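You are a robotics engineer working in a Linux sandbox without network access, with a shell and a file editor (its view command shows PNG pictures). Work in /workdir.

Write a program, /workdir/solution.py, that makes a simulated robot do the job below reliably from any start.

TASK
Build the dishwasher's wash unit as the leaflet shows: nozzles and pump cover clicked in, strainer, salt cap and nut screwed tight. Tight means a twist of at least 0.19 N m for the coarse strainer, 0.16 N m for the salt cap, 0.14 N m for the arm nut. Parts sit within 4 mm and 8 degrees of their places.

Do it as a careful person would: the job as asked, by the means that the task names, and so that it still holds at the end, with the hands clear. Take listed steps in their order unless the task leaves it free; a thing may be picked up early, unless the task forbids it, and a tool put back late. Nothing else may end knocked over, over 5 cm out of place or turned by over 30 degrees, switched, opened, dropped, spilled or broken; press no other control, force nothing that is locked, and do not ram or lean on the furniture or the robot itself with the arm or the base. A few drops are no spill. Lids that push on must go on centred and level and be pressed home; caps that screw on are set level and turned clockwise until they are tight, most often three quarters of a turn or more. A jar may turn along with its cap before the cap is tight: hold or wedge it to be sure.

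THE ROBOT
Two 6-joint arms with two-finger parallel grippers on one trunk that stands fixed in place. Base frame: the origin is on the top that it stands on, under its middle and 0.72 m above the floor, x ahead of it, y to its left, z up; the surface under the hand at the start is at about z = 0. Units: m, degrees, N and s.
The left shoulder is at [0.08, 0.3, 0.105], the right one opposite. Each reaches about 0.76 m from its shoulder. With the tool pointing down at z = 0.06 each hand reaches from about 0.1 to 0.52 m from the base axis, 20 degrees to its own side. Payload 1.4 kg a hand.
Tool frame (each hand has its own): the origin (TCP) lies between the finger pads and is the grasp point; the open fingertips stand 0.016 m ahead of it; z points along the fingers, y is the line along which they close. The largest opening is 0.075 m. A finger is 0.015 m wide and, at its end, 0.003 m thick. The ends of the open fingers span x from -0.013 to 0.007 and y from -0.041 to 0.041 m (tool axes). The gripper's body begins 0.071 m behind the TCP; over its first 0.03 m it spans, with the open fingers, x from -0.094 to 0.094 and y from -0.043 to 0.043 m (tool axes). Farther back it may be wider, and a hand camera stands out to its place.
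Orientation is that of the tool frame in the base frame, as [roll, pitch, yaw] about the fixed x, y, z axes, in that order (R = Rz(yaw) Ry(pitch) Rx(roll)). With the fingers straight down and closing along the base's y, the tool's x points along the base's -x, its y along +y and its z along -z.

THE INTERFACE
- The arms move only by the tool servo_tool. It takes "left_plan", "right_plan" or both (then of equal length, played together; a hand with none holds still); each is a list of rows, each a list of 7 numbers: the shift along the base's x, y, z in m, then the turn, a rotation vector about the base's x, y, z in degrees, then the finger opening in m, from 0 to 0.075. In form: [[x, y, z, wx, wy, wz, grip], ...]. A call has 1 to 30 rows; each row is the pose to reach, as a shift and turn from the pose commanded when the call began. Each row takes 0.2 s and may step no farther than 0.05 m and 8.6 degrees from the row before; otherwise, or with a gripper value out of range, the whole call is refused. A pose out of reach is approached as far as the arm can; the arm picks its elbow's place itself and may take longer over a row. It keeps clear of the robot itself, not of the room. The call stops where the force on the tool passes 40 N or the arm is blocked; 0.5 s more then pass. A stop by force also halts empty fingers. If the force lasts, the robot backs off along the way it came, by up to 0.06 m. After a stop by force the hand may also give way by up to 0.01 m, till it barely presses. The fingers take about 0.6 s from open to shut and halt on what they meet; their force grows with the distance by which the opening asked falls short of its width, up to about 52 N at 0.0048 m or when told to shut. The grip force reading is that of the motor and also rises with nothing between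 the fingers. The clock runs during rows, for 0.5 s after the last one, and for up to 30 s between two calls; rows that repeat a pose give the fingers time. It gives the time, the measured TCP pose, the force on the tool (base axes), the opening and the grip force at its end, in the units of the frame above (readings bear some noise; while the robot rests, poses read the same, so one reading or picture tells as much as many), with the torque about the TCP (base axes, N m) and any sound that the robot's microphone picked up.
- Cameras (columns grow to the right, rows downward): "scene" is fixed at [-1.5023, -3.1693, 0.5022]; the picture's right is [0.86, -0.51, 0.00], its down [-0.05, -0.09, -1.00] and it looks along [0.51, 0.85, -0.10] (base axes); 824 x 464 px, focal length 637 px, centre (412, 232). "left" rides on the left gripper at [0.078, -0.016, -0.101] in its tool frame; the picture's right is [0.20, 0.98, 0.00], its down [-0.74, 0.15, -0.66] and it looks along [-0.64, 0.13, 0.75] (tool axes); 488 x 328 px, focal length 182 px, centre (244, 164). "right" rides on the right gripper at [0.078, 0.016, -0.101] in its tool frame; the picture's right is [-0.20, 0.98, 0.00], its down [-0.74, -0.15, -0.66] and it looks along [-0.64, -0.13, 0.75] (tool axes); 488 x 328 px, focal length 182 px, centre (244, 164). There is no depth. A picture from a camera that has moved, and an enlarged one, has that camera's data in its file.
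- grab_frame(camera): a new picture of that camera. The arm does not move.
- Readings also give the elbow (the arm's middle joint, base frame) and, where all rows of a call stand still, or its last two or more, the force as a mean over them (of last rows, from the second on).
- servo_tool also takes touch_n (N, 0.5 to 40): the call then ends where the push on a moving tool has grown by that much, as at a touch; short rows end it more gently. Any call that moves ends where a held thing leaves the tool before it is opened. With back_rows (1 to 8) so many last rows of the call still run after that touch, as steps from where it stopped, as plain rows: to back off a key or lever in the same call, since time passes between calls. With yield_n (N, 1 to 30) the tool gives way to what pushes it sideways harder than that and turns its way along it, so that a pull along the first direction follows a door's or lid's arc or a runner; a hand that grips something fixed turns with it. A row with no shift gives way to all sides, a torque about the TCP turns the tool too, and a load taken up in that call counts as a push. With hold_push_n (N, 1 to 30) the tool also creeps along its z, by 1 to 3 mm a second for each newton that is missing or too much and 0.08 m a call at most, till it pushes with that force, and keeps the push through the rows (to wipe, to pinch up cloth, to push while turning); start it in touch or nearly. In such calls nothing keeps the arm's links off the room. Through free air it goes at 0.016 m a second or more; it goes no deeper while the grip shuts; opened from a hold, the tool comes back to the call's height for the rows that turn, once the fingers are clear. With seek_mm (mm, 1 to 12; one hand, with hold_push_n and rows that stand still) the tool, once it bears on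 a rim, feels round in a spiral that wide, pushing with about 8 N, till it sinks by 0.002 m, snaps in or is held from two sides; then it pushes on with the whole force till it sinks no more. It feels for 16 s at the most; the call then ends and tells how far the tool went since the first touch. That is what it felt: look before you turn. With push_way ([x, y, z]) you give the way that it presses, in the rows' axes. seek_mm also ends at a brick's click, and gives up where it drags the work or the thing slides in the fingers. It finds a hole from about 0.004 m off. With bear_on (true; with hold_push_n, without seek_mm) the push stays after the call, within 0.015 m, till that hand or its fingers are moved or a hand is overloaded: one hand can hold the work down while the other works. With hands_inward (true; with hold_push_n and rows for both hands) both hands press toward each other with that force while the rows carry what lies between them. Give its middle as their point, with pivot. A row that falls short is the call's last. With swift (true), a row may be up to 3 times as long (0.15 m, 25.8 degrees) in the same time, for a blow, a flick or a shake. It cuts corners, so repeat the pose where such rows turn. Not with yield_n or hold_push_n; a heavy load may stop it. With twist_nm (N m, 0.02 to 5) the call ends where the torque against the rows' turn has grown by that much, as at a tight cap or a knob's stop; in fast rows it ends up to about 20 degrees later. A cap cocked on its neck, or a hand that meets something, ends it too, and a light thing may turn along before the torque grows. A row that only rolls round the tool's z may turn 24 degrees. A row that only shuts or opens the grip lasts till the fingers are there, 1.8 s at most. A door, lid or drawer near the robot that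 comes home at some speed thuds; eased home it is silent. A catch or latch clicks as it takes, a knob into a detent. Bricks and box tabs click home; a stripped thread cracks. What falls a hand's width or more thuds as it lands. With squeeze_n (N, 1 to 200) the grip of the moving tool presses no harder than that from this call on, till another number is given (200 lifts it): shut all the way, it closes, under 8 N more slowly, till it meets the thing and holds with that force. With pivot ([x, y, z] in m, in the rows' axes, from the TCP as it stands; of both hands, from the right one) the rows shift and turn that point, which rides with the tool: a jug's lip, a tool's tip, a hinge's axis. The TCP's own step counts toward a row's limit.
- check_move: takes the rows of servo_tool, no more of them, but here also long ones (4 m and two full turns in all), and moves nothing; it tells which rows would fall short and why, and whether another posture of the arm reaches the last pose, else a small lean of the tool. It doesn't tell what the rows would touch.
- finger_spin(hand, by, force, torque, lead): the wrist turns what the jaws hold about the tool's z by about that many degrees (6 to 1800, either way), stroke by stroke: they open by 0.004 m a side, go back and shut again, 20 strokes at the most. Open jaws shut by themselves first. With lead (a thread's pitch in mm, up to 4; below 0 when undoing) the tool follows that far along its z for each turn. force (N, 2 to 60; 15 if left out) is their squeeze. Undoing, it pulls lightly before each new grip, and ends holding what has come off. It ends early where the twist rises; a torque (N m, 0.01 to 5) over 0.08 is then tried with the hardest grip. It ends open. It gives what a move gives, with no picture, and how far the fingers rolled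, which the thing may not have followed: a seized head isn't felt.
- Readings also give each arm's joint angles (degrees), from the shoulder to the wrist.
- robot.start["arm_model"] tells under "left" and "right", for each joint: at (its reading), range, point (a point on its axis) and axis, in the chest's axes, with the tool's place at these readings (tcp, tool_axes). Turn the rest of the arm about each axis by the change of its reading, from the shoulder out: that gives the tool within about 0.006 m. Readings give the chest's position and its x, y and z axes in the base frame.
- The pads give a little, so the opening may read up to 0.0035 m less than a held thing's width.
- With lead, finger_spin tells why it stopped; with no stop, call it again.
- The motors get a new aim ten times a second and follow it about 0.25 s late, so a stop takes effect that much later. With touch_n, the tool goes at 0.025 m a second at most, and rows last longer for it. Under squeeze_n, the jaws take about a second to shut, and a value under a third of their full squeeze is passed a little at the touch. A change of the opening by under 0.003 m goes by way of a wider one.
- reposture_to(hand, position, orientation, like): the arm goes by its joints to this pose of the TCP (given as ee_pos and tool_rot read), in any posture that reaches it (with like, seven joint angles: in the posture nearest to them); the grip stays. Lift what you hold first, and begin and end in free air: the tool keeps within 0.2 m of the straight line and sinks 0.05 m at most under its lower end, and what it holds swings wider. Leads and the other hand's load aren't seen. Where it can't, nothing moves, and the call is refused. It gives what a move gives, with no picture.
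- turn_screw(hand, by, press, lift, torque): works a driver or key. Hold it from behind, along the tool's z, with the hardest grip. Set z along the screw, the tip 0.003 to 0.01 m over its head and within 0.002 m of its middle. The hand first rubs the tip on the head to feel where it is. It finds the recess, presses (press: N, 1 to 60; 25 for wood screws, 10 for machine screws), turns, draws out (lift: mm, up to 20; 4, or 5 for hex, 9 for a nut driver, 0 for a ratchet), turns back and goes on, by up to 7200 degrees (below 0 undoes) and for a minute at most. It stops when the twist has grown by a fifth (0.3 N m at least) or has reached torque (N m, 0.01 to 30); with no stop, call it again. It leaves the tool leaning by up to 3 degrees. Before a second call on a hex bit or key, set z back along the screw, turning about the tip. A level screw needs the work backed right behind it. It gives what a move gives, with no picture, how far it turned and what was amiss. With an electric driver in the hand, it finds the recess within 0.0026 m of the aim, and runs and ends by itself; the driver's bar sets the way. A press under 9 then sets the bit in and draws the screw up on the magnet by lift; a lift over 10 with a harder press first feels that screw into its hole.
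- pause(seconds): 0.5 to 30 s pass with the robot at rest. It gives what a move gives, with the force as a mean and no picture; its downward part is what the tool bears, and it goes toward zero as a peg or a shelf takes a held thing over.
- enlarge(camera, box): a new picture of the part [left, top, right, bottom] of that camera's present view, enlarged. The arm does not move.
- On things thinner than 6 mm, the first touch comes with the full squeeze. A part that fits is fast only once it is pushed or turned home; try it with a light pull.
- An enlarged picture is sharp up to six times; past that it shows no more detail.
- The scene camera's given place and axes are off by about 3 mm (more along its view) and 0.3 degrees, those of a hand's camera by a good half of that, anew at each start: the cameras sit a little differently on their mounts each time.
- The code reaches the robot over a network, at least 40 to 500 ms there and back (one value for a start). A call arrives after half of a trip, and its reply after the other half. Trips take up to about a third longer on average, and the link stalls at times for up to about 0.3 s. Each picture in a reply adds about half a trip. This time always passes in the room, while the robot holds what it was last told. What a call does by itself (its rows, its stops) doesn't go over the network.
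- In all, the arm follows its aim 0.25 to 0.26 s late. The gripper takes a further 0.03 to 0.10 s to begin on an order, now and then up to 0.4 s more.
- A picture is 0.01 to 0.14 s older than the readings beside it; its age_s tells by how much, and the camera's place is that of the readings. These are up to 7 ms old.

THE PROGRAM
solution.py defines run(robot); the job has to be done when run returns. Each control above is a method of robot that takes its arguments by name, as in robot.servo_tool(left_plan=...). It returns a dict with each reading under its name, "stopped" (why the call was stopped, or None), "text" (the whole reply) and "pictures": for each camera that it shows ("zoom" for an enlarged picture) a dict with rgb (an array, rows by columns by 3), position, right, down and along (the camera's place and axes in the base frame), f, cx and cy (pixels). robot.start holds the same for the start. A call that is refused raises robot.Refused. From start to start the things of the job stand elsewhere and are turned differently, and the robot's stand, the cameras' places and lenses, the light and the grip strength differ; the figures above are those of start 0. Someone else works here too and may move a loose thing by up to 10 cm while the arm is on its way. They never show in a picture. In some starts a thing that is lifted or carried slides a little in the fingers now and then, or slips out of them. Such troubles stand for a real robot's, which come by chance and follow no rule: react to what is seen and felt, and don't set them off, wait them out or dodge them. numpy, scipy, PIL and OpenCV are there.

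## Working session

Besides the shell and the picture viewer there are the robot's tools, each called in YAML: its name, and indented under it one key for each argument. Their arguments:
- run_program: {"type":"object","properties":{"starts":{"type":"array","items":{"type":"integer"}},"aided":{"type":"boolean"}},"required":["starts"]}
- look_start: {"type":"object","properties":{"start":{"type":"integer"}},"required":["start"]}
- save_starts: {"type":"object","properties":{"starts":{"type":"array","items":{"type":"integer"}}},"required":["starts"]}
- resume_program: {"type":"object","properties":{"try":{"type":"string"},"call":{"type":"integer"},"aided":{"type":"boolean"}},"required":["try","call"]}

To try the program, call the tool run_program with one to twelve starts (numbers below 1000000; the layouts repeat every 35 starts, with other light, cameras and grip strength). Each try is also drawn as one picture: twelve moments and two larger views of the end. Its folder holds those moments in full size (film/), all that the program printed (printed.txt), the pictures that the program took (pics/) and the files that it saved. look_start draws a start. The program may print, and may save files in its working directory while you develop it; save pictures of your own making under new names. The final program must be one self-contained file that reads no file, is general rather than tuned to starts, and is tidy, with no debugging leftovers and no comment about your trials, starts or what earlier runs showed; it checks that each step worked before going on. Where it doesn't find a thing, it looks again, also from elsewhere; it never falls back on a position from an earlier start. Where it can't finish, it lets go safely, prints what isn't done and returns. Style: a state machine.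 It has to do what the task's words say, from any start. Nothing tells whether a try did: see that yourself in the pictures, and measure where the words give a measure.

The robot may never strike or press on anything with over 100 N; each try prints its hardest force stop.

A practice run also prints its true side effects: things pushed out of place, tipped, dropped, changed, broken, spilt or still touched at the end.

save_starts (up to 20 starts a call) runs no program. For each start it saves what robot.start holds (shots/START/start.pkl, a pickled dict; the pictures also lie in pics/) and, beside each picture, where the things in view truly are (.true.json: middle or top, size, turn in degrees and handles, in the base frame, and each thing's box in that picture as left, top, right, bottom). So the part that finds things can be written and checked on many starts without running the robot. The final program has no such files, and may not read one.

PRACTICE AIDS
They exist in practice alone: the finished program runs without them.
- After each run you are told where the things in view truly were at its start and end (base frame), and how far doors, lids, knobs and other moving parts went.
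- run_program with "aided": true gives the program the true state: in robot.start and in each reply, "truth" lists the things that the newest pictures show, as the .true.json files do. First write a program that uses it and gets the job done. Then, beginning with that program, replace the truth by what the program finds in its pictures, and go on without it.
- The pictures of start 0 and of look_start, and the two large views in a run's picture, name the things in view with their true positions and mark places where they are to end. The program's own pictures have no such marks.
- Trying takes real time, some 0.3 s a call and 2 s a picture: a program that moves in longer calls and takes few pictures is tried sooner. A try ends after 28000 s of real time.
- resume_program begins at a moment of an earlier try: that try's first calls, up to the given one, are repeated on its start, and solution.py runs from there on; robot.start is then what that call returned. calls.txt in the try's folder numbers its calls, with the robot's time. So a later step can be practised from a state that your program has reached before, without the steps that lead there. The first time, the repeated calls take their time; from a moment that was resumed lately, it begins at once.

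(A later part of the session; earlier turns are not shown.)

```bash
cd /workdir && cat src/j_job.py
```

```text
# ---------------------------------------------------------------- the job

SQUEEZE, FULL_SQUEEZE = 42, 200
TIGHT, FIRM = .5, .35  # N m: the twist aimed at, and the least that is accepted
PRESSING = 14  # N: more than it takes to click a part in
HIGHER = 1.5  # a part that has not clicked in is gripped anew this much higher, to keep the fingertips off its seat
# In the tool's frame: where a part is tried, one after the other
PROBES = [(0, 0, 0), (1.4, 0, 0), (-1.4, 0, 0), (0, 1.4, 0), (0, -1.4, 0), (-2.4, 0, 0), (2.4, 0, 0)]
WIGGLE = rot(2, np.arange(0, 720, 45)) @ [3, 0, 0]
PATIENCE = 14  # plans and recoveries for one part

State = Enum('State', 'FIND_PLATE CALIBRATE SURVEY NEXT LOCATE PLAN TURN_ARM APPROACH GRIP SET_DOWN CARRY LINE_UP '
                      'INSERT PRESS ENGAGE RELEASE SCREW CHECK ALIGN RECOVER GIVE_UP PARK DONE')


class Job:
    """The state machine. Each state is the method of that name, and returns the state that follows."""

    def __init__(self, robot):
        self.bench = Bench(robot)
        self.planner = Planner(self.bench)
        self.hand, self.task, self.trouble = self.bench.hands[0], None, None
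        self.pictures, self.patience, self.last_seen = [], PATIENCE, None
        self.seat, self.sweep, self.probes, self.proofs, self.wanted_yaw = None, 0., 0, 0, None

    def run(self):
        state = State.FIND_PLATE
        state = resumed(self, state)  #dbg
        while state is not State.DONE:
            entered(self, state)  #dbg
            try:
                state = getattr(self, state.name.lower())()
            except Trouble as trouble:
                self.trouble = trouble
                log('TROUBLE', state.name, trouble)  #dbg
                state = {State.GIVE_UP: State.PARK, State.PARK: State.DONE}.get(state, State.RECOVER)
        undone = [kind.name for kind in LEAFLET[len(self.bench.built):]]
        print(f"Not done: {', '.join(undone)} ({self.trouble})." if undone else 'The wash unit is built.')

    @property
    def kind(self):
        return LEAFLET[len(self.bench.built)]

    def lose(self, part):
        self.last_seen, self.proofs = part.middle, 0
        self.bench.loose = [other for other in self.bench.loose if other is not part]

    # -- finding

    def find_plate(self):
        for hand in self.bench.hands:
            self.bench.park(hand)
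        self.bench.find_plate()
        return State.CALIBRATE

    def calibrate(self):
        shown = [picture for hand in self.bench.free_hands() for picture in self.bench.calibrate(hand)]
        if not shown:
            raise Astray('the sump plate is not where it was')
        self.pictures = [] if self.bench.built else shown
        return State.SURVEY if self.bench.patch is None else State.NEXT

    def survey(self):
        self.bench.survey(self.pictures + self.bench.look_round())
        self.pictures = []
        return State.NEXT

    def next(self):
        self.patience -= 1
        if len(self.bench.built) == len(LEAFLET):
            return State.ALIGN if self.patience > PATIENCE - 5 else State.PARK
        if self.patience < 0:
            return State.GIVE_UP
        if self.hand.load:
            return State.CARRY if self.task.rest is None else State.SET_DOWN
        if self.last_seen is not None:
            return State.LOCATE
        if not any(part.kind is self.kind for part in self.bench.loose):
            self.trouble, self.patience = f'no {self.kind.name} is to be found', self.patience - 3
            return State.SURVEY
        return State.PLAN

    def locate(self):
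        point, self.last_seen = self.last_seen, None
        self.bench.search_near(self.hand, point, self.kind)
        return State.NEXT

    def plan(self):
        self.task = self.planner.plan(self.kind)
        self.hand = self.task.hand
        log('plan', self.kind.name, self.hand.name, 'cost %.1f' % self.task.cost, 'lean %.0f' % (angle(self.task.grip[:3, 2], -UP) * np.sign(self.task.grip[0, 2])), 'hole', self.task.hole, 'rest', None if self.task.rest is None else self.task.rest[:3, 3], 'at', self.task.part.middle)  #dbg
        if (WASH_ARM, 0) in self.bench.built and self.task.cost > REGRASP and self.wanted_yaw is None:
            self.wanted_yaw = self.planner.better_yaw(self.task)
            if self.wanted_yaw is not None:
                return State.TURN_ARM
        if self.task.cost >= UNFIT:
            self.lose(self.task.part)
            raise Trouble(f'the {self.kind.name} is out of reach')
        return State.APPROACH

    # -- picking up and putting down

    def hover_at(self, rest, options, onward):
        """Takes the hand over a part's pose as it best may; the grip chosen, and the pose as of the side chosen."""
        hand, part = self.hand, self.task.part
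        poses, costs = self.planner.picking(hand, part, rest, options)
        grip, side = self.bench.best_allowed(hand, poses, hovering(poses), costs + onward[:, None], part.kind.gape)
        self.bench.go(hand, hovering(poses[grip, side]), None if hand.load else part.kind.gape)
        return options[grip], poses[grip, side] @ inv(options[grip])

    def approach(self):
        part = self.task.part
        self.task.grip, part.pose = self.hover_at(part.pose, self.task.grips, self.task.onward)
        seen = self.bench.recheck(self.hand, part)
        log('recheck', seen.trust, seen.middle - part.middle, 'tilt %.0f' % angle(seen.pose[:3, 2], UP), truth(self, part))  #dbg
        if seen.trust < (.55 if part.kind is WASH_ARM else LIKELY):
            self.trouble = f'the {part.kind.name} is not where it was'
            log('TROUBLE', self.trouble, seen.trust)  #dbg
            self.hand.setbacks.append(self.hand.tool)
            self.lose(part)
            return State.NEXT
        old, new = part.pose[:3, 2], seen.pose[:3, 2]
        new = -new if part.kind.two_ended and old @ new < 0 else new
        changed = norm(seen.middle - part.middle) > 9 or angle(old, new) > 12
        R = seen.pose[:3, :3] if part.kind is WASH_ARM else swing(old, new) @ part.pose[:3, :3]
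        part.pose = pose(seen.middle, R) @ pose(-part.kind.middle)
        return State.NEXT if changed else State.GRIP

    def close_on(self, T, squeeze, within=1.):
        """Slides the open hand down to T and shuts it on the part."""
        hand = self.hand
        near = between(T, hovering(T), 2)[0]
        if hand.tool[2, 3] > near[2, 3] - 5:
            hand.follow([near], slackly=True)
            hand.settle(near, 2, 4, 1)
            hand.follow([T], step=6)
        hand.settle(T, within, 1.3 * within, 2)
        hand.settle(T, 3, 3, 1)
        log('close', (hand.tool - T)[:3, 3], 'F', hand.push)  #dbg
        if norm((hand.tool - T)[:3, 3]) > 4.5:
            raise Trouble('the fingers met something on their way down')
        hand.shut(squeeze)

    def grip(self):
        hand, part, kind = self.hand, self.task.part, self.kind
        T = part.pose @ self.task.grip
        pressing = kind.clicks and self.bench.hole_under(kind, part.pose) is not None
        self.close_on(pose(UP * HIGHER * pressing) @ T, SQUEEZE)
        log('shut', hand.opening, hand.reading('finger_force'))  #dbg
        if not hand.grips(kind):
            raise Trouble(f'the fingers missed the {kind.name}')
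        hand.load, hand.held = part, pose((inv(hand.tool) @ T)[:3, 3] * [1, 0, 1]) @ inv(self.task.grip)
        self.probes, self.bench.link.clicked = 0, False
        if kind.fastens and self.at_seat() and angle(part.pose[:3, 2], UP) < 10:
            self.seat = pose(part.pose[:3, 3] * [1, 1, 0] + UP * kind.home, part.pose[:3, :3])
            if kind.clicks:
                return State.PRESS
            if self.fast():
                return State.RELEASE
        self.lift()
        if self.bench.look_at_load(hand) < .3:
            self.task.rest = part.pose
        return State.CARRY if self.task.rest is None else State.SET_DOWN

    def at_seat(self):
        """Whether the part in hand stands at one of the seats for it; that one is then its own."""
        hole = self.bench.hole_under(self.kind, self.hand.carried)
        self.task.hole = self.task.hole if hole is None else hole
        return hole is not None

    def lift(self):
        """Raises the hand, and what it holds clear of its seat."""
        hand, height = self.hand, HOVER
        if hand.load and self.at_seat():
            height = max(self.kind.mouth + OVER_MOUTH - hand.carried[2, 3], 5)
        hand.follow([hand.raised(hand.tool, hand.tool[2, 3] + height)], step=10, slackly=True)

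    def set_down(self):
        hand, part = self.hand, self.task.part
        cost = self.planner.picking(hand, part, self.task.rest, inv(hand.held)[None])[1].min()
        if cost > HOPELESS or isinstance(self.trouble, OutOfReach):
            self.task.rest = self.planner.any_rest(hand)
        _, rest = self.hover_at(self.task.rest, inv(hand.held)[None], np.zeros(1))
        self.bench.look_at_load(hand)
        T = rest @ inv(hand.held)
        hand.follow([pose(7 * UP) @ T], step=12)
        hand.settle(pose(5 * UP) @ T, 1, 2)
        for depth in 3, 6:
            hand.follow([pose(-depth * UP) @ T], step=2, hold=1)
            if (hand.tool - T)[2, 3] > 2.5 - depth:
                break
        log('set down', (hand.tool - T)[:3, 3], 'F', hand.push)  #dbg
        hand.relax()
        part.pose = hand.carried
        self.let_go(part.kind)
        return State.NEXT

    def let_go(self, kind):
        self.hand.open(kind.gape)
        self.hand.follow([hovering(self.hand.tool)], step=10, slackly=True)

    # -- fitting

    def holding_at(self, foot):
        """The tool pose that holds the part in line with its seat, its foot at this height over the plate's."""
        return pose(UP * (foot - self.kind.home)) @ self.seat @ inv(self.hand.held)

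    @property
    def foot(self):
        return (self.hand.carried - self.seat)[2, 3] + self.kind.home

    def carry(self):
        hand, kind = self.hand, self.kind
        seat = self.bench.seat(kind, self.task.hole)
        costs = self.planner.seating(hand, hand.load, seat, inv(hand.held)[None])[0]
        if costs.min() > max(self.task.cost + 15, 30):
            self.task.rest = self.planner.any_rest(hand)
            return State.SET_DOWN
        last, first = stroke_range(costs)
        sweeps = np.minimum((HEADINGS - last) % 360, 165) * ((HEADINGS - last) % 360 <= first - last)
        poses, over = spun(seat) @ inv(hand.held), pose(UP * (kind.mouth + OVER_MOUTH - kind.home))
        costs += (165 - sweeps) / 40 if kind.torque else 0
        best, = self.bench.best_allowed(hand, poses, over @ poses, costs, kind.gape)
        self.seat, self.sweep = spun(seat, HEADINGS[best]), sweeps[best]
        log('carry', 'cost %.1f' % costs.min(), 'heading', HEADINGS[best], self.sweep)  #dbg
        self.bench.go(hand, self.holding_at(kind.mouth + OVER_MOUTH))
        return State.LINE_UP

    def line_up(self):
        hand, kind = self.hand, self.kind
        for _ in range(4):
            hand.settle(self.holding_at(kind.mouth + OVER_MOUTH), 2.5, 5, 1)
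            self.seat[:3, 3] = self.bench.sight_seat(hand, hand.load, self.task.hole)[:3, 3]
            found = self.bench.look_at_load(hand)
            if found < .3 or angle(hand.carried[:3, 2], UP) > 10:
                self.task.rest = None if found > .3 else self.planner.any_rest(hand)
                return State.NEXT
            if norm((hand.carried - self.seat)[:2, 3]) < 6 and angle(hand.carried[:3, 2], UP) < 4:
                self.seat[:2, 3] += (hand.tool[:3, :3] @ PROBES[self.probes])[:2]
                log('sight', unit(self.seat[:3, 3] + UP * (kind.mouth - kind.home) - place(hand.tool, MOUNT[hand.name][:3, 3])) * 100)  #dbg
                return State.INSERT
        raise Trouble(f'the {kind.name} cannot be lined up')

    def lower(self, foot, enough):
        """Lowers the part's foot toward a height, with a wiggle if it sticks; whether it sank far enough."""
        T = self.holding_at(foot)
        for poses in [T], [T, *pose(WIGGLE) @ T, T]:
            self.hand.follow(poses, step=3.5, hold=1)
            log('lower', foot, (self.hand.carried - self.seat)[:2, 3], self.foot, 'F', self.hand.push, 'wiggled' * (len(poses) > 1))  #dbg
            if self.foot < enough:
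                return True
        return False

    def insert(self):
        hand, kind = self.hand, self.kind
        hand.follow([self.holding_at(kind.mouth + 3.5)], step=6)
        hand.settle(self.holding_at(kind.mouth + 2.5))
        log('near', (hand.carried - self.seat)[:2, 3], self.foot, 'F', hand.push)  #dbg
        self.bench.link.clicked, end = False, kind.home + kind.pitch * kind.turns + kind.drop
        if norm((hand.carried - self.seat)[:2, 3]) > 3 or self.foot > kind.mouth + 7:
            return self.back_off()
        if not self.lower(max(kind.mouth - 6, end - 4), max(kind.mouth - 2.5, end + 3)):
            return self.back_off()
        if kind.clicks:
            return State.PRESS
        stages = np.linspace(kind.mouth - 6, end - 2, 2 + int(kind.mouth - end) // 30)[1:]
        if self.foot > end + 1 and not all(self.lower(foot, foot + 5) for foot in stages):
            return self.back_off()
        if kind.torque:
            return State.ENGAGE
        hand.relax()
        return State.RELEASE

    def back_off(self):
        """Lifts a part that did not go in, to try again a little aside."""
        hand, kind = self.hand, self.kind
        hand.follow([hand.tool, self.holding_at(kind.mouth + OVER_MOUTH)], step=8, hold=1, slackly=True)
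        self.probes, self.trouble = self.probes + 1, f'the {kind.name} does not go in'
        log('BACK OFF', kind.name, self.probes, self.foot, hand.push)  #dbg
        if kind.clicks and self.foot < kind.mouth + OVER_MOUTH - 8:
            self.proofs += 1 if self.bench.link.clicked else .3
            hand.relax(self.holding_at(kind.home))
            return State.RELEASE
        if self.probes < len(PROBES):
            return State.LINE_UP
        self.task.rest = self.planner.any_rest(hand)
        return State.SET_DOWN

    def fast(self):
        """Whether the part stays down under a light pull."""
        foot = self.foot
        self.hand.follow([self.holding_at(foot + 10)], step=3.5, hold=1, slackly=True)
        risen = self.foot - foot
        log('pull', risen, 'F', self.hand.push)  #dbg
        self.hand.relax(self.holding_at(foot))
        return risen < 4.5

    def press(self):
        hand, link = self.hand, self.bench.link
        for _ in range(14):
            if link.clicked or hand.push > PRESSING + self.probes / 2 or self.foot < self.kind.home - 22:
                break
            hand.follow([self.holding_at(self.foot - 7)], step=3.5, hold=1)
            log('press', (hand.carried - self.seat)[:2, 3], self.foot, 'F', hand.push)  #dbg
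        hand.relax(self.holding_at(self.kind.home))
        log('eased' if link.clicked else 'unclicked', (hand.carried - self.seat)[:2, 3], self.foot, 'F', hand.push, 'tips %.1f' % place(inv(hand.held), TIP)[2], 'probe', self.probes)  #dbg
        if not link.clicked:
            return self.back_off()
        self.proofs += 1
        return State.RELEASE

    def release(self):
        hand, part = self.hand, self.task.part
        part.pose = pose(self.seat[:3, 3] + UP * (self.foot - self.kind.home) * bool(self.kind.torque), hand.carried[:3, :3])
        if part.kind is WASH_ARM:
            self.bench.arm_yaw = bearing(part.pose[:, 0]) - bearing(self.bench.calibration.plate()[:, 0])
        self.let_go(part.kind)
        return State.SCREW if part.kind.torque else State.CHECK

    def check(self):
        """A loose fit has to be seen in place; for a click or a tight thread, the sight need only not gainsay it."""
        part = self.task.part
        seat, seen = self.bench.sight_seated(self.hand, part, self.task.hole)
        off, tilt = (seen.pose - seat)[:3, 3], angle(seen.pose[:3, 2], UP)
        log('check', part.kind.name, seen.trust, off, 'tilt %.1f' % tilt, truth(self, part))  #dbg
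        doubt = np.clip(2 / norm(unit(seen.eye - seen.middle)[:2]), 3, 6)  # a steep view tells little of heights
        home = seen.trust > .3 and norm(off[:2]) < 3 and off[2] < doubt and tilt < 6
        amiss = seen.trust > .5 and (norm(off) > doubt + 3 or tilt > 12)
        if self.proofs >= 1 + amiss - .5 * (home and off[2] < 1) if part.kind.fastens else home:
            return self.accept()
        self.trouble = f'the {part.kind.name} is not home'
        log('TROUBLE', 'check failed', part.kind.name, seen.trust, off, tilt)  #dbg
        if seen.trust > .3:
            part.pose = seen.pose
        else:
            self.lose(part)
        return State.NEXT

    def accept(self):
        self.bench.loose.remove(self.task.part)
        self.bench.built.append((self.kind, self.task.hole))
        self.bench.calibration.jolt_plate((.4, .4, .2))
        self.patience, self.proofs, self.wanted_yaw, self.trouble = PATIENCE, 0, None, None
        for hand in self.bench.hands:
            hand.setbacks = []
        return State.NEXT

    # -- screwing

    @property
    def twist(self):
        return self.hand.reading('ft_torque')[2]

    def tighten(self):
        """Winds on in small steps from where the twist rose; whether the part proved tight."""
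        hand, axis = self.hand, self.seat[:3, 3]
        for _ in range(5):
            hand.follow([about(axis, rot(2, -3.5)) @ hand.tool], hold=2)
            log('twist', self.twist)  #dbg
            if self.twist > TIGHT:
                break
        tight = self.twist > FIRM
        hand.relax()
        log('eased', self.twist)  #dbg
        return tight

    def stroke(self, start, grip, sweep, swift=False):
        """Turns the gripped part clockwise from a pose, bearing lightly on it; by how far, and whether it is tight."""
        hand, turned = self.hand, 0.
        for _ in range(4):
            angles = np.linspace(turned, sweep, 1 + int(np.ceil((sweep - turned) / STEP / (1 + swift))))[1:]
            poses = pose(-UP * (2.5 + angles[:, None] * self.kind.pitch / 360)) @ spun(start, -angles) @ grip
            stopped = hand.follow(poses, hold=1, slackly=True, twist_nm=.25, swift=swift)
            tight = stopped and self.tighten()
            turned = wrap(bearing(start[:, 0]) - bearing((hand.tool @ inv(grip))[:, 0]) - 90) + 90
            log('stroke', turned, tight, swift, (hand.tool - poses[-1])[:3, 3], 'T', self.twist, 'F', hand.push, truth(self, self.task.part))  #dbg
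            if tight or not stopped or turned > sweep - STEP:
                break
        return turned, tight

    def engage(self):
        start = pose(UP * (self.foot - self.kind.home)) @ self.seat
        self.stroke(start, inv(self.hand.held), max(self.sweep, STEP))
        return State.RELEASE

    def screw(self):
        part, kind = self.task.part, self.kind
        cost, hand, grip, first, last = self.planner.screwing(part)
        log('screwing', hand.name, cost, first, last, 'lean %.0f' % angle(grip[:3, 2], -UP))  #dbg
        if first - last < 2 * STEP:
            raise Trouble(f'there is no room to turn the {kind.name}')
        self.hand, headings = hand, np.arange(first, (first + last) / 2, -STEP)
        poses = spun(pose(part.pose[:3, 3]), headings) @ grip
        best, = self.bench.best_allowed(hand, poses, hovering(poses), (first - headings) / 10, kind.gape)
        first = headings[best]
        self.bench.go(hand, hovering(poses[best]), kind.gape)
        seat, seen = self.bench.sight_seated(hand, part, self.task.hole, part.pose[2, 3] - kind.home)
        log('on thread', seen.trust, (seen.pose - seat)[:3, 3])  #dbg
        if seen.trust < .3:
            self.lose(part)
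            raise Trouble(f'the {kind.name} is not on its thread')
        self.seat = pose(seat[:3, 3])
        rise, total, stops = np.clip((seen.pose - seat)[2, 3], 0, kind.mouth - kind.home), 0, 0
        while stops < 2:
            if total > 360 * kind.turns + 540:
                part.pose = seen.pose
                raise Trouble(f'the {kind.name} does not come tight')
            part.pose = pose(UP * rise) @ self.seat
            self.close_on(spun(part.pose, first) @ grip, FULL_SQUEEZE, 1.8)
            if not hand.grips(kind):
                raise Trouble(f'the fingers missed the {kind.name}')
            far = rise > .5 + 1.5 * (first - last) * kind.pitch / 360 and not stops
            turned, tight = self.stroke(spun(part.pose, first), grip, first - last, bool(far))
            total, rise = total + max(turned, 20), max(rise - turned * kind.pitch / 360, 0)
            stops = tight * (1 + stops * (turned < 30))
            if stops < 2:
                hand.open(kind.gape)
                back = np.linspace(first - turned, first, 2 + int(abs(turned) / STEP / 2))[1:]
                hand.follow(spun(pose(UP * rise) @ self.seat, back) @ grip, hold=2, slackly=True, swift=True)
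        part.pose, self.proofs = self.seat, self.proofs + 1
        self.bench.calibration.jolt_plate((4, 4, 2.5))
        self.let_go(part.kind)
        return State.CHECK

    # -- the wash arm on its spindle

    def turn_arm(self):
        bench = self.bench
        cost, self.hand, poses = self.planner.turning(self.wanted_yaw)
        log('turning', self.hand.name, cost, bench.arm_yaw, self.wanted_yaw, len(poses))  #dbg
        if cost > HOPELESS:
            return State.NEXT
        hand, yaw = self.hand, bench.arm_yaw
        bench.go(hand, hovering(poses[0]), WASH_ARM.gape)
        picture = hand.snap()
        picture.cover([solid for part in bench.fitted() if part.pose[2, 3] > WASH_ARM.home for solid in part.pieces()])
        T, found = bench.sight_arm([picture])
        log('arm', found, bench.arm_yaw)  #dbg
        if found < .45:
            raise Astray('the wash arm is not where it was')
        if abs(bench.arm_yaw - yaw) > 2:
            return State.TURN_ARM
        hub = T[:3, 3]
        poses = about(hub, rot(2, bench.arm_yaw - yaw)) @ pose(hub - bench.seat(WASH_ARM)[:3, 3]) @ poses
        self.close_on(poses[0], 20)
        start = hand.tool
        try:
            hand.follow(poses[1:], step=14, hold=2)
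        finally:
            bench.arm_yaw += wrap(turn_of(hand.tool[:3, :3] @ start[:3, :3].T)[2])
        self.let_go(WASH_ARM)
        self.patience -= 1
        return State.TURN_ARM if abs(bench.arm_yaw - self.wanted_yaw) > 6 and self.patience > 6 else State.NEXT

    def align(self):
        """Leaves the wash arm along the plate, as the leaflet shows it, if it can spin there."""
        yaws = self.planner.free_yaws()
        yaw = yaws[(abs(wrap(yaws, 180)) + abs(yaws - self.bench.arm_yaw) / 100).argmin()]
        if abs(wrap(yaw, 180)) > 6 or abs(wrap(self.bench.arm_yaw, 180)) < 4:
            return State.PARK
        self.wanted_yaw = yaw - wrap(yaw, 180)
        return State.TURN_ARM

    # -- mishaps and the end

    def recover(self):
        hand = self.hand
        self.patience -= 1
        if self.patience < 0:
            return State.GIVE_UP
        if hand.dropped:
            part, over_seat = hand.load, self.at_seat()
            part.pose = hand.carried
            self.let_go(part.kind)
            if over_seat:
                return State.CHECK
            self.lose(part)
            return State.NEXT
        if isinstance(self.trouble, OutOfReach):
            return State.NEXT
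        hand.setbacks.append(hand.tool)
        if not hand.load and hand.jaws == 0:
            hand.relax()
            hand.open(min(hand.opening + 20, FULL_OPENING))
        self.lift()
        return State.FIND_PLATE if isinstance(self.trouble, Astray) or self.bench.patch is None else State.NEXT

    def give_up(self):
        if self.hand.load:
            self.task.rest = self.planner.any_rest(self.hand)
            self.set_down()
        return State.PARK

    def park(self):
        for hand in self.bench.hands:
            self.bench.park(hand)
        return State.DONE


def run(robot):
    cv2.setNumThreads(1)
    Job(robot).run()
```

```bash
cd /workdir && cat src/g_find.py && cat dev/ed.py dev/mx.sh dev/final.sh && cat dev/sim.py
```

```text
# ---------------------------------------------------------------- finding things

CELL, FAR = 4., 560.
MAP = np.stack(np.meshgrid(np.arange(-60, 720, CELL), np.arange(-820, 820, CELL), [0.], indexing='ij'), -1)[:, :, 0]
USUAL_WOOD = np.array([.35, -.43, 4.8])
COLOURS = {  # by redness, blueness and brightness against the table's wood
    'blue': lambda r, b, v: (b > .58) & (r > -.9),
    'green': lambda r, b, v: (r < -.42) & (b < .15),
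    'red': lambda r, b, v: (r > .33) & (b > -.13),
    'orange': lambda r, b, v: (r > .2) & (b < -.13),
    'yellow': lambda r, b, v: (r + b < -.27) & (b < -.1) & (abs(r + .14) < .26),
    'grey': lambda r, b, v: (b - r > .27) & (b < .58) & (r > -.5),
    'black': lambda r, b, v: COLOURS['grey'](r, b, v) & (v < -.1) | (v < -1.05) & (abs(r) < .3) & (abs(b - .2) < .35),
    'jet': lambda r, b, v: COLOURS['black'](r, b, v) & (v < -.35),
    'white': lambda r, b, v: COLOURS['grey'](r, b, v) & (v > -.15),
    'mesh': lambda r, b, v: COLOURS['grey'](r, b, v) & (v < .3) | (b - r > .13) & (abs(b) < .4) & (abs(v + .7) < .5),
}
LOOKALIKES = [(IMPELLER, WASHER), (SLEEVE, STRAINER, PILLAR, NUT), (COVER, RING), (CHECK_VALVE, DRIVE)]
AXES = np.array([rot(2, around) @ rot(1, tilt) @ UP for tilt in np.arange(0, 181, 22.5)
                 for around in np.linspace(0, 360, max(1, round(16 * np.sin(tilt * RAD))), endpoint=False)])
NOZZLE_BOARD = [Slab(box(95, 125), 0, 8, levels=[8]), Slab(box(80, 42, 0, -65), 8, 20, levels=[20], skin=1.5),
                *[Slab(box(75, 3, 0, y), 8, 16, levels=[16]) for y in (11, 29)],
                *[bore(x, y, 4.5, 21, 12, 8) for x in (-60, -20, 20, 60) for y in (-40, -90)]]
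SUMP_BOARD = [Slab(box(105, 125), 0, 8, levels=[8]), Slab(box(16, 16, 72, -88), 8, 24, levels=[24], step=3.)]


def in_reach(points):
    return (points[..., 0] > -40) & (np.minimum(*(norm((points - base)[..., :2]) for base in BASE.values())) < 660)


def shades(picture):
    return cv2.transform(np.log(picture.smooth + 8), np.array([[1, -1, 0], [0, -1, 1], [1 / 3] * 3]))


def wood_shade(picture, otherwise=USUAL_WOOD):
    """The shade of the table in a whole picture."""
    pixels = np.argwhere(picture.free[::3, ::3]) * 3
    values = shades(picture)[tuple(pixels[in_reach(picture.at_height(pixels[:, ::-1], 0))].T)]
    warm = values[values[:, 0] - values[:, 1] > .45]
    return np.median(warm, 0) if len(warm) > 1000 else otherwise


def coloured(picture, colour):
    return COLOURS[colour](*cv2.split(shades(picture) - np.float32(picture.wood))) & picture.free


def from_above(picture, image, z):
    """An image of a picture's, laid on the map at a height; zero where the map is not seen."""
    Q = place(inv(picture.pose), MAP + z * UP)
    u = np.where(Q[..., 2:] > 20, picture.project(Q), -9).astype(np.float32)
    return cv2.remap((image * picture.free).astype(np.float32), u, None, cv2.INTER_LINEAR)


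def best_place(layers, stencils, region):
    """Slides and turns stencils over layers of the map; the pose in a region where they agree most."""
    options = []
    for yaw in np.arange(0, 180, 3):
        score = region * sum(cv2.filter2D(layer, -1, stencil, borderType=cv2.BORDER_CONSTANT)
                             for layer, stencil in zip(layers, stencils(yaw)))
        options.append((score.max(), pose(MAP.reshape(-1, 3)[score.argmax()], rot(2, yaw))))
    return max(options, key=lambda option: option[0])[1]


def on_stencil(corners, yaw):
    return np.round((np.array(corners) @ rot(2, yaw)[:2, :2].T / CELL + 55)[:, ::-1] * 16).astype(np.int32)


def grey_patch(pictures, corners, z):
    """Where a flat grey thing of this outline best stands out from the wood."""
    def stencils(yaw):
        inside = cv2.fillPoly(np.zeros((111, 111), np.float32), [on_stencil(corners, yaw)], 1, 8, 4)
        rim = cv2.dilate(inside, np.ones((11, 11))) - inside
        return [inside / inside.sum() - rim / rim.sum()]
    grey = sum(from_above(picture, 2. * coloured(picture, 'grey') - 1, z) for picture in pictures)
    return best_place([np.clip(grey, -1, 1)], stencils, in_reach(MAP))


def either_way(pictures, shapes, T, sigmas):
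    """Fits a thing at T and half a turn from it; the better of the two."""
    pictures = sorted(pictures, key=lambda picture: -len(picture.edges(shapes, T)[0]))[:3]
    fits = []
    for half_turn in 0, 180:
        found, _ = fit(pictures, shapes, T @ pose(R=rot(2, half_turn)), spread(sigmas))
        fits.append(fit(pictures, shapes, found, spread(np.multiply(sigmas, .4))))
    return max(fits, key=lambda found: found[1])


def find_plate(picture):
    """The sump plate in one picture, however far off the camera's pose is."""
    return either_way([picture], PLATE, grey_patch([picture], rounded(135, 88, 25), DECK), (7, 7, 12, 3, 3, 3))


def find_wash_arm(pictures):
    T = pose(12 * UP) @ grey_patch(pictures, ARM_OUTLINE, 22)
    return either_way(pictures, WASH_ARM.shapes, T, (8, 6, 6, 3, 1.5, 2))


def find_leaflet(pictures, wash_arm):
    """The middle of the foot of the leaflet, which leans back behind the wash arm."""
    leaning, page = pose(R=rot(1, -70)), [Slab(box(140, 210, 140), -1, 0, levels=[0], step=12.)]
    guess = pose(wash_arm[:3, 3] * [1, 1, 0] + [75, 0, 0])
    pictures = sorted(pictures, key=lambda picture: -len(picture.edges(page, guess @ leaning)[0]))[:4]
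    fits = [fit(pictures[k:] + pictures[:k], page, guess @ leaning, spread((5, 35, 14, 2.5, 1, 1))) for k in range(4)]
    T, found = max(fits, key=lambda entry: entry[1])
    foot = T[:3, 3] - T[:3, 0] * T[2, 3] / T[2, 0]
    return pose(foot, rot(2, bearing(T[:, 1]) - 90)) if found > .5 else guess


def find_board(pictures, shapes, near):
    """A wooden board on the wooden table, by its edges on the map."""
    corners = shapes[0].corners[::2, :2]

    def stencils(yaw):
        layers = np.zeros((2, 111, 111), np.float32)
        points = on_stencil(corners, yaw)
        for k in range(4):
            for layer, wave in zip(layers, (np.cos, np.sin)):
                cv2.line(layer, points[k], points[k - 1], float(wave(2 * (yaw + 90 * k) * RAD)), 1, 8, 4)
        return layers

    layers, views = 0, .5
    for picture in pictures:
        seen = cv2.erode(from_above(picture, ~coloured(picture, 'grey'), 6), np.ones((5, 5))) > .99
        brightness = from_above(picture, shades(picture)[..., 2], 6)
        gy, gx = cv2.Sobel(brightness, -1, 1, 0), cv2.Sobel(brightness, -1, 0, 1)
        layers = layers + np.array([gx * gx - gy * gy, 2 * gx * gy]) * seen / (gx * gx + gy * gy + .1)
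        views = views + seen
    layers = [cv2.GaussianBlur(np.float32(layer / views), (0, 0), 1) for layer in layers]
    T = best_place(layers, stencils, norm(MAP - near) < 220)
    T, found = either_way(pictures, shapes, T, (4, 4, 1.5, .4, .4, 1.5))
    fixed, ways = spread((.5, .5, .5, .05, .05, .2)), T @ pose(R=rot(2, np.array([0, 180])))
    return max(ways, key=lambda way: fit(pictures, shapes[1:], way, fixed, False, (2, 2))[1]), found


def filled(picture, kind, distance):
    """The pixels of a kind's colour, with small gaps and all holes closed."""
    gap = int(np.clip((4 if kind is SLEEVE else 1.5) * picture.f / distance, 1, 31))
    mask = cv2.morphologyEx(coloured(picture, kind.colour).astype(np.uint8), cv2.MORPH_CLOSE, np.ones((gap, gap)))
    outlines, _ = cv2.findContours(mask, cv2.RETR_LIST, cv2.CHAIN_APPROX_SIMPLE)
    for outline in outlines:
        if cv2.contourArea(outline) < (2.5 * kind.size * picture.f / distance) ** 2:
            cv2.drawContours(mask, [outline], 0, 1, -1)
    return mask


def sightings(picture, kind):
    """Places where a whole picture shows a patch of a kind's colour and about its size."""
    _, _, stats, middles = cv2.connectedComponentsWithStats(filled(picture, kind, 330))
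    points = picture.at_height(middles[1:], kind.height / 2 + (14 if kind in (RING, WASHER) else 4))
    high = picture.at_height(middles[1:], kind.height / 2 + DECK)
    points = np.where(sideways(high, blocks(picture.calibration.plate(), PLATE_BLOCKS[:1])) < 0, high, points)
    Q = place(inv(picture.pose), points)
    areas = stats[1:, 4] * Q[:, 2] ** 3 / picture.f ** 2 / norm(Q)
    share = areas / (kind.radius * (1.3 * kind.height + 2 * kind.radius))
    keep = in_reach(points) & (share > .15) & (share < 3.5) & (stats[1:, 4] > 5) & (norm(Q) < FAR)
    return points[keep], np.exp(-np.log(share[keep]) ** 2)


def candidates(pictures, kind):
    """Places where several pictures agree on a sighting, the best first, each with its share of the votes."""
    seen = [sightings(picture, kind) for picture in pictures]
    points = np.vstack([spots for spots, _ in seen])
    votes, voters = np.zeros(len(points)), np.full(len(points), 1.)
    for picture, (spots, weights) in zip(pictures, seen):
        eye = picture.pose[:3, 3]
        distance = norm(points - eye)
        weight = picture.shows(place(inv(picture.pose), points)) * (distance < FAR) * 300 / distance
        miss = norm(np.cross((points - eye)[:, None], unit(spots - eye))) / (8 + .12 * kind.size)
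        votes += weight * (weights * np.exp(-miss ** 2 / 2)).max(1, initial=0)
        voters += weight
    chosen = []
    for k in np.argsort(-votes / voters):
        if votes[k] / voters[k] > .08 and all(norm(points[k] - point) > kind.size * .8 for point, _ in chosen):
            chosen.append((points[k], votes[k] / voters[k]))
    return chosen


def likeness(picture, kind, T, mask):
    """How well a part at T would explain the pixels of its colour, from 0 to 1."""
    height, width = mask.shape
    whole = picture.silhouette(pieces(kind.shapes, T), (height + 300, width + 300), -150)
    inside = whole[150:-150, 150:-150]
    around = cv2.distanceTransform(1 - inside, cv2.DIST_L2, 3) < .2 * np.sqrt(whole.sum())
    seen, mask = (inside > 0) & picture.free, mask > 0
    return (seen & mask).sum() / max((seen | around & mask).sum(), .7 * whole.sum(), 1)


def usual(kind, T):
    """How readily a part would rest this way: upright, tipped on an edge, on its side or on its head."""
    tilt, slender = angle(T[:3, 2], UP), kind.height > 2.6 * kind.radius
    if tilt < 33:
        return 1 if tilt < 8 else .75 if slender else .95
    if slender:
        return .93 if 65 < tilt < 115 or tilt > 170 else .75
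    return .55 if kind.height < kind.radius else .75


def identify(picture, kind, point, floor, depth=3):
    """The part near a point in an enlarged picture, however it lies."""
    distance = norm(point - picture.pose[:3, 3])
    mask = filled(picture, kind, distance)

    def resting(axis, pixel):
        middle = picture.at_height(pixel, floor + kind.rise(axis))
        return pose(middle, swing(UP, axis)) @ pose(-kind.middle)

    centre, solids, guesses = picture.pixel(point), pieces(kind.shapes, np.eye(4)), []
    spans = picture.pixel(point + kind.size * picture.pose[:3, :2].T) - centre
    scale = 24 / norm(spans).max()
    shift = np.c_[scale * np.eye(2), 40 - scale * centre]
    small = cv2.warpAffine(cv2.blur(np.float32(picture.free * (2. * mask - 1)), (3, 3)), shift, (81, 81))
    astray = np.float32(.1 * ((np.indices((39, 39)) - 19.) ** 2).sum(0) * (kind.size / 24 / 25) ** 2)
    for axis in AXES[AXES[:, 2] > -.1] if kind.two_ended else AXES:
        T = resting(axis, centre)
        inside = np.float32(picture.silhouette([place(T, s) for s in solids], (43, 43), centre - 21 / scale, scale))
        rim = .5 * (cv2.dilate(inside, np.ones((5, 5))) - inside)
        scores = cv2.matchTemplate(small, (inside - rim) / max(inside.sum() + rim.sum(), 1), cv2.TM_CCORR)
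        _, score, _, best = cv2.minMaxLoc(scores - astray)
        guesses.append((score + .5 * usual(kind, T) + .1 * (axis[2] > .99), axis, centre + (np.array(best) - 19) / scale))
    guesses.sort(key=lambda guess: -guess[0])
    tried, options = [], [Part(kind, pose(point), 0.)]
    for score, axis, pixel in guesses:
        if len(tried) < 5 and score > max(.7, guesses[0][0] - .22) and all(angle(axis, a) > 30 for a in tried):
            tried.append(axis)
            part = appraise(picture, kind, resting(axis, pixel), (2, 2, 2, 8, 8, .1), depth, mask)
            options.append(appraise(picture, kind, part.pose, (2, 2, 2, 4, 4, .1), depth / 2, mask, coarse=False))
    return max(options, key=lambda part: part.trust * len(picture.edges(kind.shapes, part.pose)[0]) ** .15)


def appraise(picture, kind, guess, sigmas, depth=0, mask=None, coarse=True):
    """Fits a part near a guess, `depth` more freely along the line of sight; trust goes by edges and colour."""
    eye = picture.pose[:3, 3]
    sight = place(inv(guess), eye) - kind.middle
    slide = np.r_[depth * unit(sight), 0, 0, 0]
    T, found = fit([picture], kind.shapes, guess, spread(sigmas, kind.middle) + np.outer(slide, slide), coarse)
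    mask = filled(picture, kind, norm(sight)) if mask is None else mask
    if kind.two_ended and T[2, 2] < 0:
        T = T @ about(kind.middle, rot(0, 180))
    return Part(kind, T, found * np.sqrt(likeness(picture, kind, T, mask)) * usual(kind, T), eye)
def sub(f,a,b):
    f='/workdir/src/'+f;s=open(f).read();assert s.count(a)>=1,(f,a);open(f,'w').write(s.replace(a,b,1))
def cut(f,a,b,new):
    "replace from marker a up to (not including) marker b"
    f='/workdir/src/'+f;s=open(f).read();i=s.index(a);j=s.index(b,i+1) if b else len(s);open(f,'w').write(s[:i]+new+s[j:])
#!/bin/bash
# dev build; optional args: stop after so many parts, extra experiment file
cd /workdir; (cat src/[a-z]_*.py dev/hook.py dev/laytxt.py dev/s1.py $2; echo "STOP_AFTER=${1:-99}") > solution.py; python -c "exec(open('solution.py').read())"
#!/bin/bash
# final build: no dev lines, no hook
cd /workdir; cat src/[a-z]_*.py | grep -v '#dbg$' > ${1:-solution.py}; python -c "exec(open('${1:-solution.py}').read())"; python -m pyflakes ${1:-solution.py} 2>/dev/null; awk 'length>120{print FILENAME":"FNR": "length}' ${1:-solution.py}; wc -l ${1:-solution.py}
exec(open('/workdir/dev/off.py').read());import time
cv2.setNumThreads(1)
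def bench_of(n):
    b=Bench(Fake);tr={t[0]:t for t in LAY[n]};P=lambda t:pose([t[1][0]*1e3,t[1][1]*1e3,0],rot(2,t[2]))
    b.calibration.put_plate(P(tr['sump plate']),(1,1,1));A=P(tr['wash arm'])
    NB=P(tr['nozzle board']) if 'nozzle board' in tr else P(tr['bearing ring'])@pose([45,-20,0])
    B=[blocks(A,ARM_REST_BLOCKS),blocks(NB,NOZZLE_BOARD_BLOCKS)]+([blocks(P(tr['sump board']),SUMP_BOARD_BLOCKS)] if 'sump board' in tr else [])
    b.boards=np.vstack(B);L=tr.get('wash unit leaflet');b.backdrop=blocks(P(L)@pose(R=rot(2,90))@pose([-96,0,0]) if L else pose(A[:3,3]+[70,0,0]),LEAFLET_BLOCKS)
    for name,c,yaw,tilt in LAY[n]:
        if name in KN:
            k=KN[name];c=np.array(c)*1e3;a=yaw-90
            if 2<tilt<40:
                d=rot(2,HEADINGS)@[20,0,0];f=np.array([b.floor(c+x) for x in d]);a=bearing(-(d*f[:,None]).sum(0))
            T=pose(c,rot(2,a)@rot(1,tilt) if k is not WASH_ARM else rot(2,yaw))@pose(-k.middle);p=Part(k,T,1,c+UP*300)
            if k is not WASH_ARM and not 2<tilt<80: b.ground(p)
            b.loose.append(p)
    b.widen_patch();return b
def play(n,verbose=False):
    b=bench_of(n);pl=Planner(b);o=[];t0=time.time()
    for k in LEAFLET:
        if not any(p.kind is k for p in b.loose): continue
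        s=k.name.split()[1][:4] if k not in HOLES else k.name[:2];txt=''
        for it in range(6):
            p=pl.plan(k)
            if (WASH_ARM,0) in b.built and 'turn' not in txt and p.cost>4:
                y=pl.better_yaw(p)
                if y is not None:
                    txt+=' turn%+d'%(y-b.arm_yaw)
                    for _ in range(4):
                        c,h,poses=pl.turning(y);b.arm_yaw+=sum(wrap(np.diff(bearing(poses[:,:3,1]))));txt+='(%s%.0f)'%(h.name[0],c)
                        if abs(y-b.arm_yaw)<2: break
                    continue
            txt+=' %s%+.0f:%.0f'%(p.hand.name[0].upper(),lean(p.grip),p.cost)
            if p.rest is None: break
            p.part.pose=p.rest
            if p.rest[2,2]<.5: p.part.pose=pose(p.part.middle*[1,1,0]+UP*(k.radius+b.floor(p.part.middle)),rot(2,bearing(p.rest[:3,2]))@rot(1,90))@pose(-k.middle)
        if k is WASH_ARM: b.arm_yaw=HEADINGS[pl.seating(p.hand,p.part,b.seat(k),p.grip[None])[0].argmin()];txt+=' y%d'%wrap(b.arm_yaw,180)
        if k.torque:
            p.part.pose=pose(UP*k.pitch*k.turns)@b.seat(k);c,h,g,f,l=pl.screwing(p.part)
            if c>5.5: txt+=' s%s%+.0f/%.0f:%.0f'%(h.name[0],lean(g),f-l,c)
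        b.loose.remove(p.part);b.built.append((k,p.hole))
        if verbose or it or p.cost>7 or ' s' in txt: o.append(s+txt)
    if abs(wrap(b.arm_yaw,180))>3:
        Y=pl.free_yaws();y=Y[(abs(wrap(Y,180))+abs(Y-b.arm_yaw)/100).argmin()];c,h,poses=pl.turning(y);o.append('align%+d>%d(%s%.0f)'%(y-b.arm_yaw,wrap(y,180),h.name[0],c))
    print('%2d %3.0fs'%(n,time.time()-t0),' | '.join(o),flush=True)
if __name__=='__main__':
    for n in eval(sys.argv[1]): play(n,len(sys.argv)>2)
```

```bash
cd /workdir && cat dev/off.py && cat dev/hook.py | head -120; nproc; free -g; ls runs 2>/dev/null | tail -3; ls
```

```text
# offline helpers: exec(open('dev/off.py').read())
import glob,pickle,sys
for _f in sorted(glob.glob('/workdir/src/[a-z]_*.py')): exec(compile(open(_f).read(),_f,'exec'))
np.set_printoptions(precision=2,suppress=True,linewidth=220)
def log(*a): print(*[np.round(x,1) if isinstance(x,np.ndarray) else '%.2f'%x if isinstance(x,(float,np.floating)) else x for x in a])
sys.path.insert(0,'/workdir/dev')
from mos import mosaic
def revive(d):
    p=Picture.__new__(Picture);p.__dict__.update({k:v for k,v in d.items() if k not in('png','free','shape','drawn')})
    p.rgb=cv2.imdecode(d['png'],1);p.free=np.unpackbits(d['free'])[:d['shape'][0]*d['shape'][1]].reshape(d['shape']).astype(bool)
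    p.smooth=cv2.GaussianBlur(p.rgb.astype(np.float32),(0,0),.6);p.directions=None;p.__dict__.setdefault("screens",[]);return p
_C={}
def pic(run,call):
    if run not in _C: _C[run]=pickle.load(open('/workdir/runs/'+run+'/pics.pkl','rb'))
    return revive([d for d in _C[run] if d['call']==call][0])
def drawn(p):
    im=p.rgb.copy()
    for U,col in zip(p.__dict__.get('drawn',[])[::-1][:3],((0,255,0),(255,0,255),(0,255,255))):
        for u in U: cv2.circle(im,(int(u[0]*16),int(u[1]*16)),10,col,-1,cv2.LINE_AA,4)
    return im
def sheet(ps,cols=3,name='a',scale=1,labels=None): mosaic([drawn(p) if hasattr(p,'rgb') else p for p in ps],cols,f'/workdir/pics/{name}.png',scale=scale,labels=labels)
LAYS=pickle.load(open('/workdir/dev/layouts.pkl','rb'))
exec(open('/workdir/dev/laytxt.py').read())
def old(n,cal):
    L=pickle.load(open(glob.glob(f'/workdir/runs/0[01][901]_start{n}')[0]+'/log.pkl','rb'))
    ps=[Picture(list(r['pictures'].values())[0],list(r['pictures'])[0],75,cal) for k,r in L if k=='pic']
    for p in ps: p.wood=wood_shade(p)
    return ps
KN={k.name:k for k in LEAFLET}
def oldcal(n):
    cal=Calibration();cal.x,cal.P=pickle.load(open('/workdir/dev/oldcal%d.pkl'%(n%2),'rb'))[n];return cal
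class Fake: start={h+k:v for h in HANDS for k,v in(('_ee_pos',[.3,0,.2]),('_tool_rot',[180,0,180]))}
_H=open('/workdir/dev/hook.py').read();_KN=KN;exec(_H[_H.index('def restore'):_H.index('_S=[]')])
def job_at(run,call,name=None):
    S=[s for s in pickle.load(open('/workdir/runs/%s/states.pkl'%run,'rb')) if s[1]['calls']>=call and name in(None,s[0])]
    j=Job(Fake);restore(j,S[0][1]);print(S[0][0],S[0][1]['calls'])
    for H in j.bench.hands:
        T=H.ordered;j.bench.link.readings.update({H.name+'_ee_pos':T[:3,3]/1e3,H.name+'_tool_rot':Rotation.from_matrix(T[:3,:3]).as_euler('xyz',degrees=True),H.name+'_opening':(H.load.kind.width if H.load else H.jaws)/1e3})
    return j
def lean(g): return angle(g[:3,2],-UP)*np.sign(g[0,2])
import pickle,time as _time,sys as _sys,os as _os,glob as _glob,traceback as _tb
np.set_printoptions(precision=2,suppress=True,linewidth=220)
_L=[None];_F=[None];_EV=[]
def log(*a):
    l=_L[0]
    if _F[0] is None: _F[0]=open('log.txt','w',buffering=1)
    t=' '.join(['%d|%.0f'%(l.calls,l.readings['time_s']) if l else '',*[str(np.round(x,1)) if isinstance(x,np.ndarray) else '%.2f'%x if isinstance(x,(float,np.floating)) else str(x) for x in a]])
    _F[0].write(t+'\n')
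    if a[0] in('TROUBLE','BACK OFF','plate moved'): _EV.append(t[:130])
def watch(link,name,args,r):
    _L[0]=link;link.calls+=1
    for t in r.get('truth') or []: link.truth.setdefault(t['name'],[]);link.truth[t['name']]=[u for u in link.truth[t['name']] if u['call']==link.calls or ('nozzle' in t['name'] and 'board' not in t['name'] and np.linalg.norm(np.subtract(u['centre'],t['centre']))>.01)]+[dict(t,call=link.calls)]
    ex=[l for l in r['text'].split('\n') if 'of its own' not in l and not l.startswith(('left_','right_','chest','time_s','left joints allow','right joints allow','taken','head','stops so far','stopped in'))]
    if (ex or r['stopped']) and name!='check_move': log(' #',name,r['stopped'] or '',' / '.join(ex)[:300])
def truth(job,part):
    c=job.bench.link.truth.get(part.kind.name)
    if not c: return ''
    t=min(c,key=lambda t:norm(np.array(t['centre'])*1000-part.middle)+100*(t['call']<job.bench.link.calls))
    return 'TRUE %s y%d t%d%s'%((np.array(t['centre'])*1000).round(),t['yaw'],t['tilt'],'' if t['call']==job.bench.link.calls else ' old')
def pack(p):
    d={k:v for k,v in p.__dict__.items() if k not in('smooth','directions','calibration','rgb','free','screens') and not k.startswith('_')}
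    d['drawn']=[u.astype(np.float32) for u in d.get('drawn',[])[-3:]]
    d['png']=cv2.imencode('.jpg',p.rgb,[cv2.IMWRITE_JPEG_QUALITY,97,cv2.IMWRITE_JPEG_SAMPLING_FACTOR,cv2.IMWRITE_JPEG_SAMPLING_FACTOR_444])[1];d['free']=np.packbits(p.free);d['shape']=p.free.shape;return d
def keep(link,p):
    p.call=link.calls;link.pictures.append(p)
    for i,q in enumerate(link.pictures[:-4]):
        if not isinstance(q,dict) and _sys.getrefcount(q)<=5: link.pictures[i]=pack(q)
def save(link): pickle.dump([p if isinstance(p,dict) else pack(p) for p in link.pictures],open('pics.pkl','wb'))
_KN={k.name:k for k in LEAFLET}
def snapshot(j):
    b=j.bench;t=j.task;ix=lambda p:b.loose.index(p) if p in b.loose else None
    return dict(x=b.calibration.x.copy(),P=b.calibration.P.copy(),calls=b.link.calls,clicked=b.link.clicked,time=b.link.readings['time_s'],loose=[(p.kind.name,p.pose.copy(),p.trust,p.eye) for p in b.loose],built=[(k.name,h) for k,h in b.built],
      bench={k:getattr(b,k) for k in('arm_yaw','boards','backdrop','patch')},hands=[dict(jaws=H.jaws,held=H.held,wood=H.wood,ordered=H.ordered,setbacks=list(H.setbacks),load=ix(H.load)) for H in b.hands],hand=b.hands.index(j.hand),
      task=t and (t.cost,ix(t.part),b.hands.index(t.hand),t.grips,t.onward,t.hole,t.rest,t.grip),job={k:(v.copy() if isinstance(v,np.ndarray) else v) for k,v in j.__dict__.items() if k not in('bench','planner','hand','task','trouble','pictures')})
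def restore(j,d):
    b=j.bench;b.calibration.x,b.calibration.P,b.link.calls,b.link.clicked=d['x'],d['P'],d['calls'],d.get('clicked',False);b.__dict__.update(d['bench']);j.__dict__.update(d['job'])
    b.loose=[Part(_KN[n],*r) for n,*r in d['loose']];b.built=[(_KN[n],h) for n,h in d['built']];j.hand=b.hands[d['hand']]
    for H,h in zip(b.hands,d['hands']): H.__dict__.update(h);H.load=None if h['load'] is None else b.loose[h['load']]
    t=d['task'];j.task=t and len(t)==8 and Plan(t[0],None if t[1] is None else b.loose[t[1]],b.hands[t[2]],*t[3:])
_S=[];_J=[None];_T=[0];CAP=2100
def entered(j,state):
    _J[0]=j;_L[0]=j.bench.link;log('==',state.name);_S.append((state.name,snapshot(j)))
    if state.name in('NEXT','RECOVER'): pickle.dump(_S,open('states.pkl','wb'))
    if state.name=='NEXT' and not j.bench.built and len(_S)<6 and j.bench.link.calls<200: report(j.bench)
    if state.name=='NEXT' and len(j.bench.built)>=STOP_AFTER or j.bench.link.readings['time_s']>_T[0]+CAP: raise SystemExit
def resumed(j,state):
    _J[0]=j;_L[0]=j.bench.link
    if j.bench.link.readings['time_s']<1: return state
    _T[0]=j.bench.link.readings['time_s'];run,call,name=(open('/workdir/resume.txt').read().split()+[None])[:3]
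    S=[s for s in pickle.load(open(_glob.glob('/workdir/runs/%s*/states.pkl'%run)[0],'rb')) if s[1]['calls']==int(call) and name in(None,s[0])]
    restore(j,S[0][1]);return State[S[0][0]]
_run=run;_R0=_time.time()
def run(robot):
    try: _run(robot)
    except SystemExit: pass
    except Exception: print(_tb.format_exc()[-900:]);log(_tb.format_exc())
    finally:
        j=_J[0];save(j.bench.link);pickle.dump(_S,open('states.pkl','wb'))
        print('built',len(j.bench.built),'calls',j.bench.link.calls,'cpu %.0f'%_time.process_time(),'real',_time.strftime('%H:%M',_time.gmtime(_R0)),'%.0f'%(_time.time()-_R0));print('\n'.join(_EV[:8]))

def strained(h):
    d=twist_of(inv(h.read_pose)@h.ordered);F=np.array(h.reading('wrist_force'))
    if _S and _S[-1][0] not in('PRESS',) and (norm(d[:3])>8 or norm(d[3:])>3.5 or norm(F)>9): log('  strain',h.name,(h.ordered-h.read_pose)[:3,3],norm(d[3:]),'F',F)
2
               total        used        free      shared  buff/cache   available
Mem:               3           0           3           0           0           3
Swap:              0           0           0
042_start3
042_start32
042_start6
dev
pics
resume.txt
runs
shots
solution.py
src
start0
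```

```bash
cd /workdir && export OMP_NUM_THREADS=1 && cat /tmp/t8.py | head -30; python /tmp/t8.py 2>&1 | tail -25; echo; grep -h " travel " runs/042_*/log.txt | awk '{print int($5/10)*10}' | sort -n | uniq -c | tr '\n' ';'; echo; cat /tmp/t7.py | head -30
```

```text
import re,glob,numpy as np,os
R=[]
for d in sorted(glob.glob('runs/042_start*')):
    for l in open(d+'/log.txt'):
        m=re.search(r' plan (\w+ \w+) \w+ cost \S+ lean (\S+)',l)
        if m: part,lean=m[1],int(m[2])
        m=re.search(r'(\d+)\|\d+ (eased|unclicked) \[(.*)\] (\S+) F (\S+) tips (\S+) probe (\d)',l)
        if m and 'nozzle' in part: R.append((float(m[6]),lean,m[2][0],int(m[7]),float(m[4]),d[9:],m[1]))
for r in sorted(R):
    if r[2]=='u' or r[0]<14 or abs(r[1])>30: print(r)
print(len(R),np.percentile([r[0] for r in R],[5,25,50,75,95]))
(15.1, 10, 'u', 0, 100.19, 'start19', '1013')
(15.1, 10, 'u', 0, 100.87, 'start18', '584')
(15.1, 35, 'e', 0, 98.12, 'start3', '865')
(15.3, -15, 'u', 0, 98.48, 'start22', '617')
(16.0, 10, 'u', 0, 103.23, 'start18', '630')
(16.0, 20, 'u', 0, 102.27, 'start6', '739')
(17.6, -45, 'e', 0, 98.69, 'start3', '699')
(17.6, -45, 'e', 0, 102.69, 'start19', '927')
(17.9, -50, 'e', 0, 101.13, 'start3', '645')
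(18.0, -45, 'e', 0, 99.02, 'start1', '854')
(18.1, -50, 'u', 0, 101.62, 'start22', '893')
(18.1, -45, 'e', 0, 97.43, 'start19', '985')
(18.3, -45, 'e', 0, 97.99, 'start22', '784')
(18.4, 35, 'e', 0, 98.72, 'start15', '662')
(18.5, -50, 'e', 1, 95.87, 'start22', '917')
(18.6, -45, 'e', 0, 94.97, 'start19', '1125')
(18.7, -45, 'e', 0, 100.07, 'start1', '738')
(19.2, -45, 'e', 0, 99.51, 'start29', '663')
(20.0, -50, 'e', 0, 98.49, 'start18', '843')
(20.0, -50, 'u', 0, 101.43, 'start12', '745')
(20.3, -50, 'e', 0, 99.73, 'start18', '743')
(20.4, -50, 'e', 1, 101.8, 'start12', '758')
(20.5, -45, 'e', 0, 99.62, 'start6', '928')
(20.8, -45, 'e', 0, 97.39, 'start3', '778')
102 [10.8   13.325 14.6   15.375 19.96 ]

     23 0;      7 10;     11 30;      1 70;      4 80;      5 90;      2 100;      1 110;      2 160;      7 170;      1 180;      1 200;      1 320;      1 360;      1 390;      1 520;      1 530;
import re,glob,numpy as np,os
for d in sorted(glob.glob('runs/04[02]_start*')):
    st='';part='';n=0;out=[];first=False
    for l in open(d+'/log.txt'):
        if '== ' in l:
            new=l.split()[-1];first=new in('LINE_UP','SET_DOWN') and st in('CARRY','GRIP');st=new
        m=re.search(r' plan (\w+ \w+) \w+ cost \S+ lean (\S+)',l)
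        if m: part=m[1].split()[1 if 'nozzle' not in m[1] else 0]+m[2]
        m=re.match(r'(\d+)\|(\d+) held (\S+) (\S+) \[(.*)\]',l)
        if m and first:
            first=False;n+=1;v=np.array(m[5].split(),float)
            if np.linalg.norm(v[:3])>1.5 or abs(v[3:]).max()>3: out.append('%s %s %s'%(m[1],part,v.round(1).tolist()))
        if 'left the tool' in l: out.append(l.split('|')[0]+' OUT '+part)
    print(os.path.basename(d),n,' | '.join(out))
```

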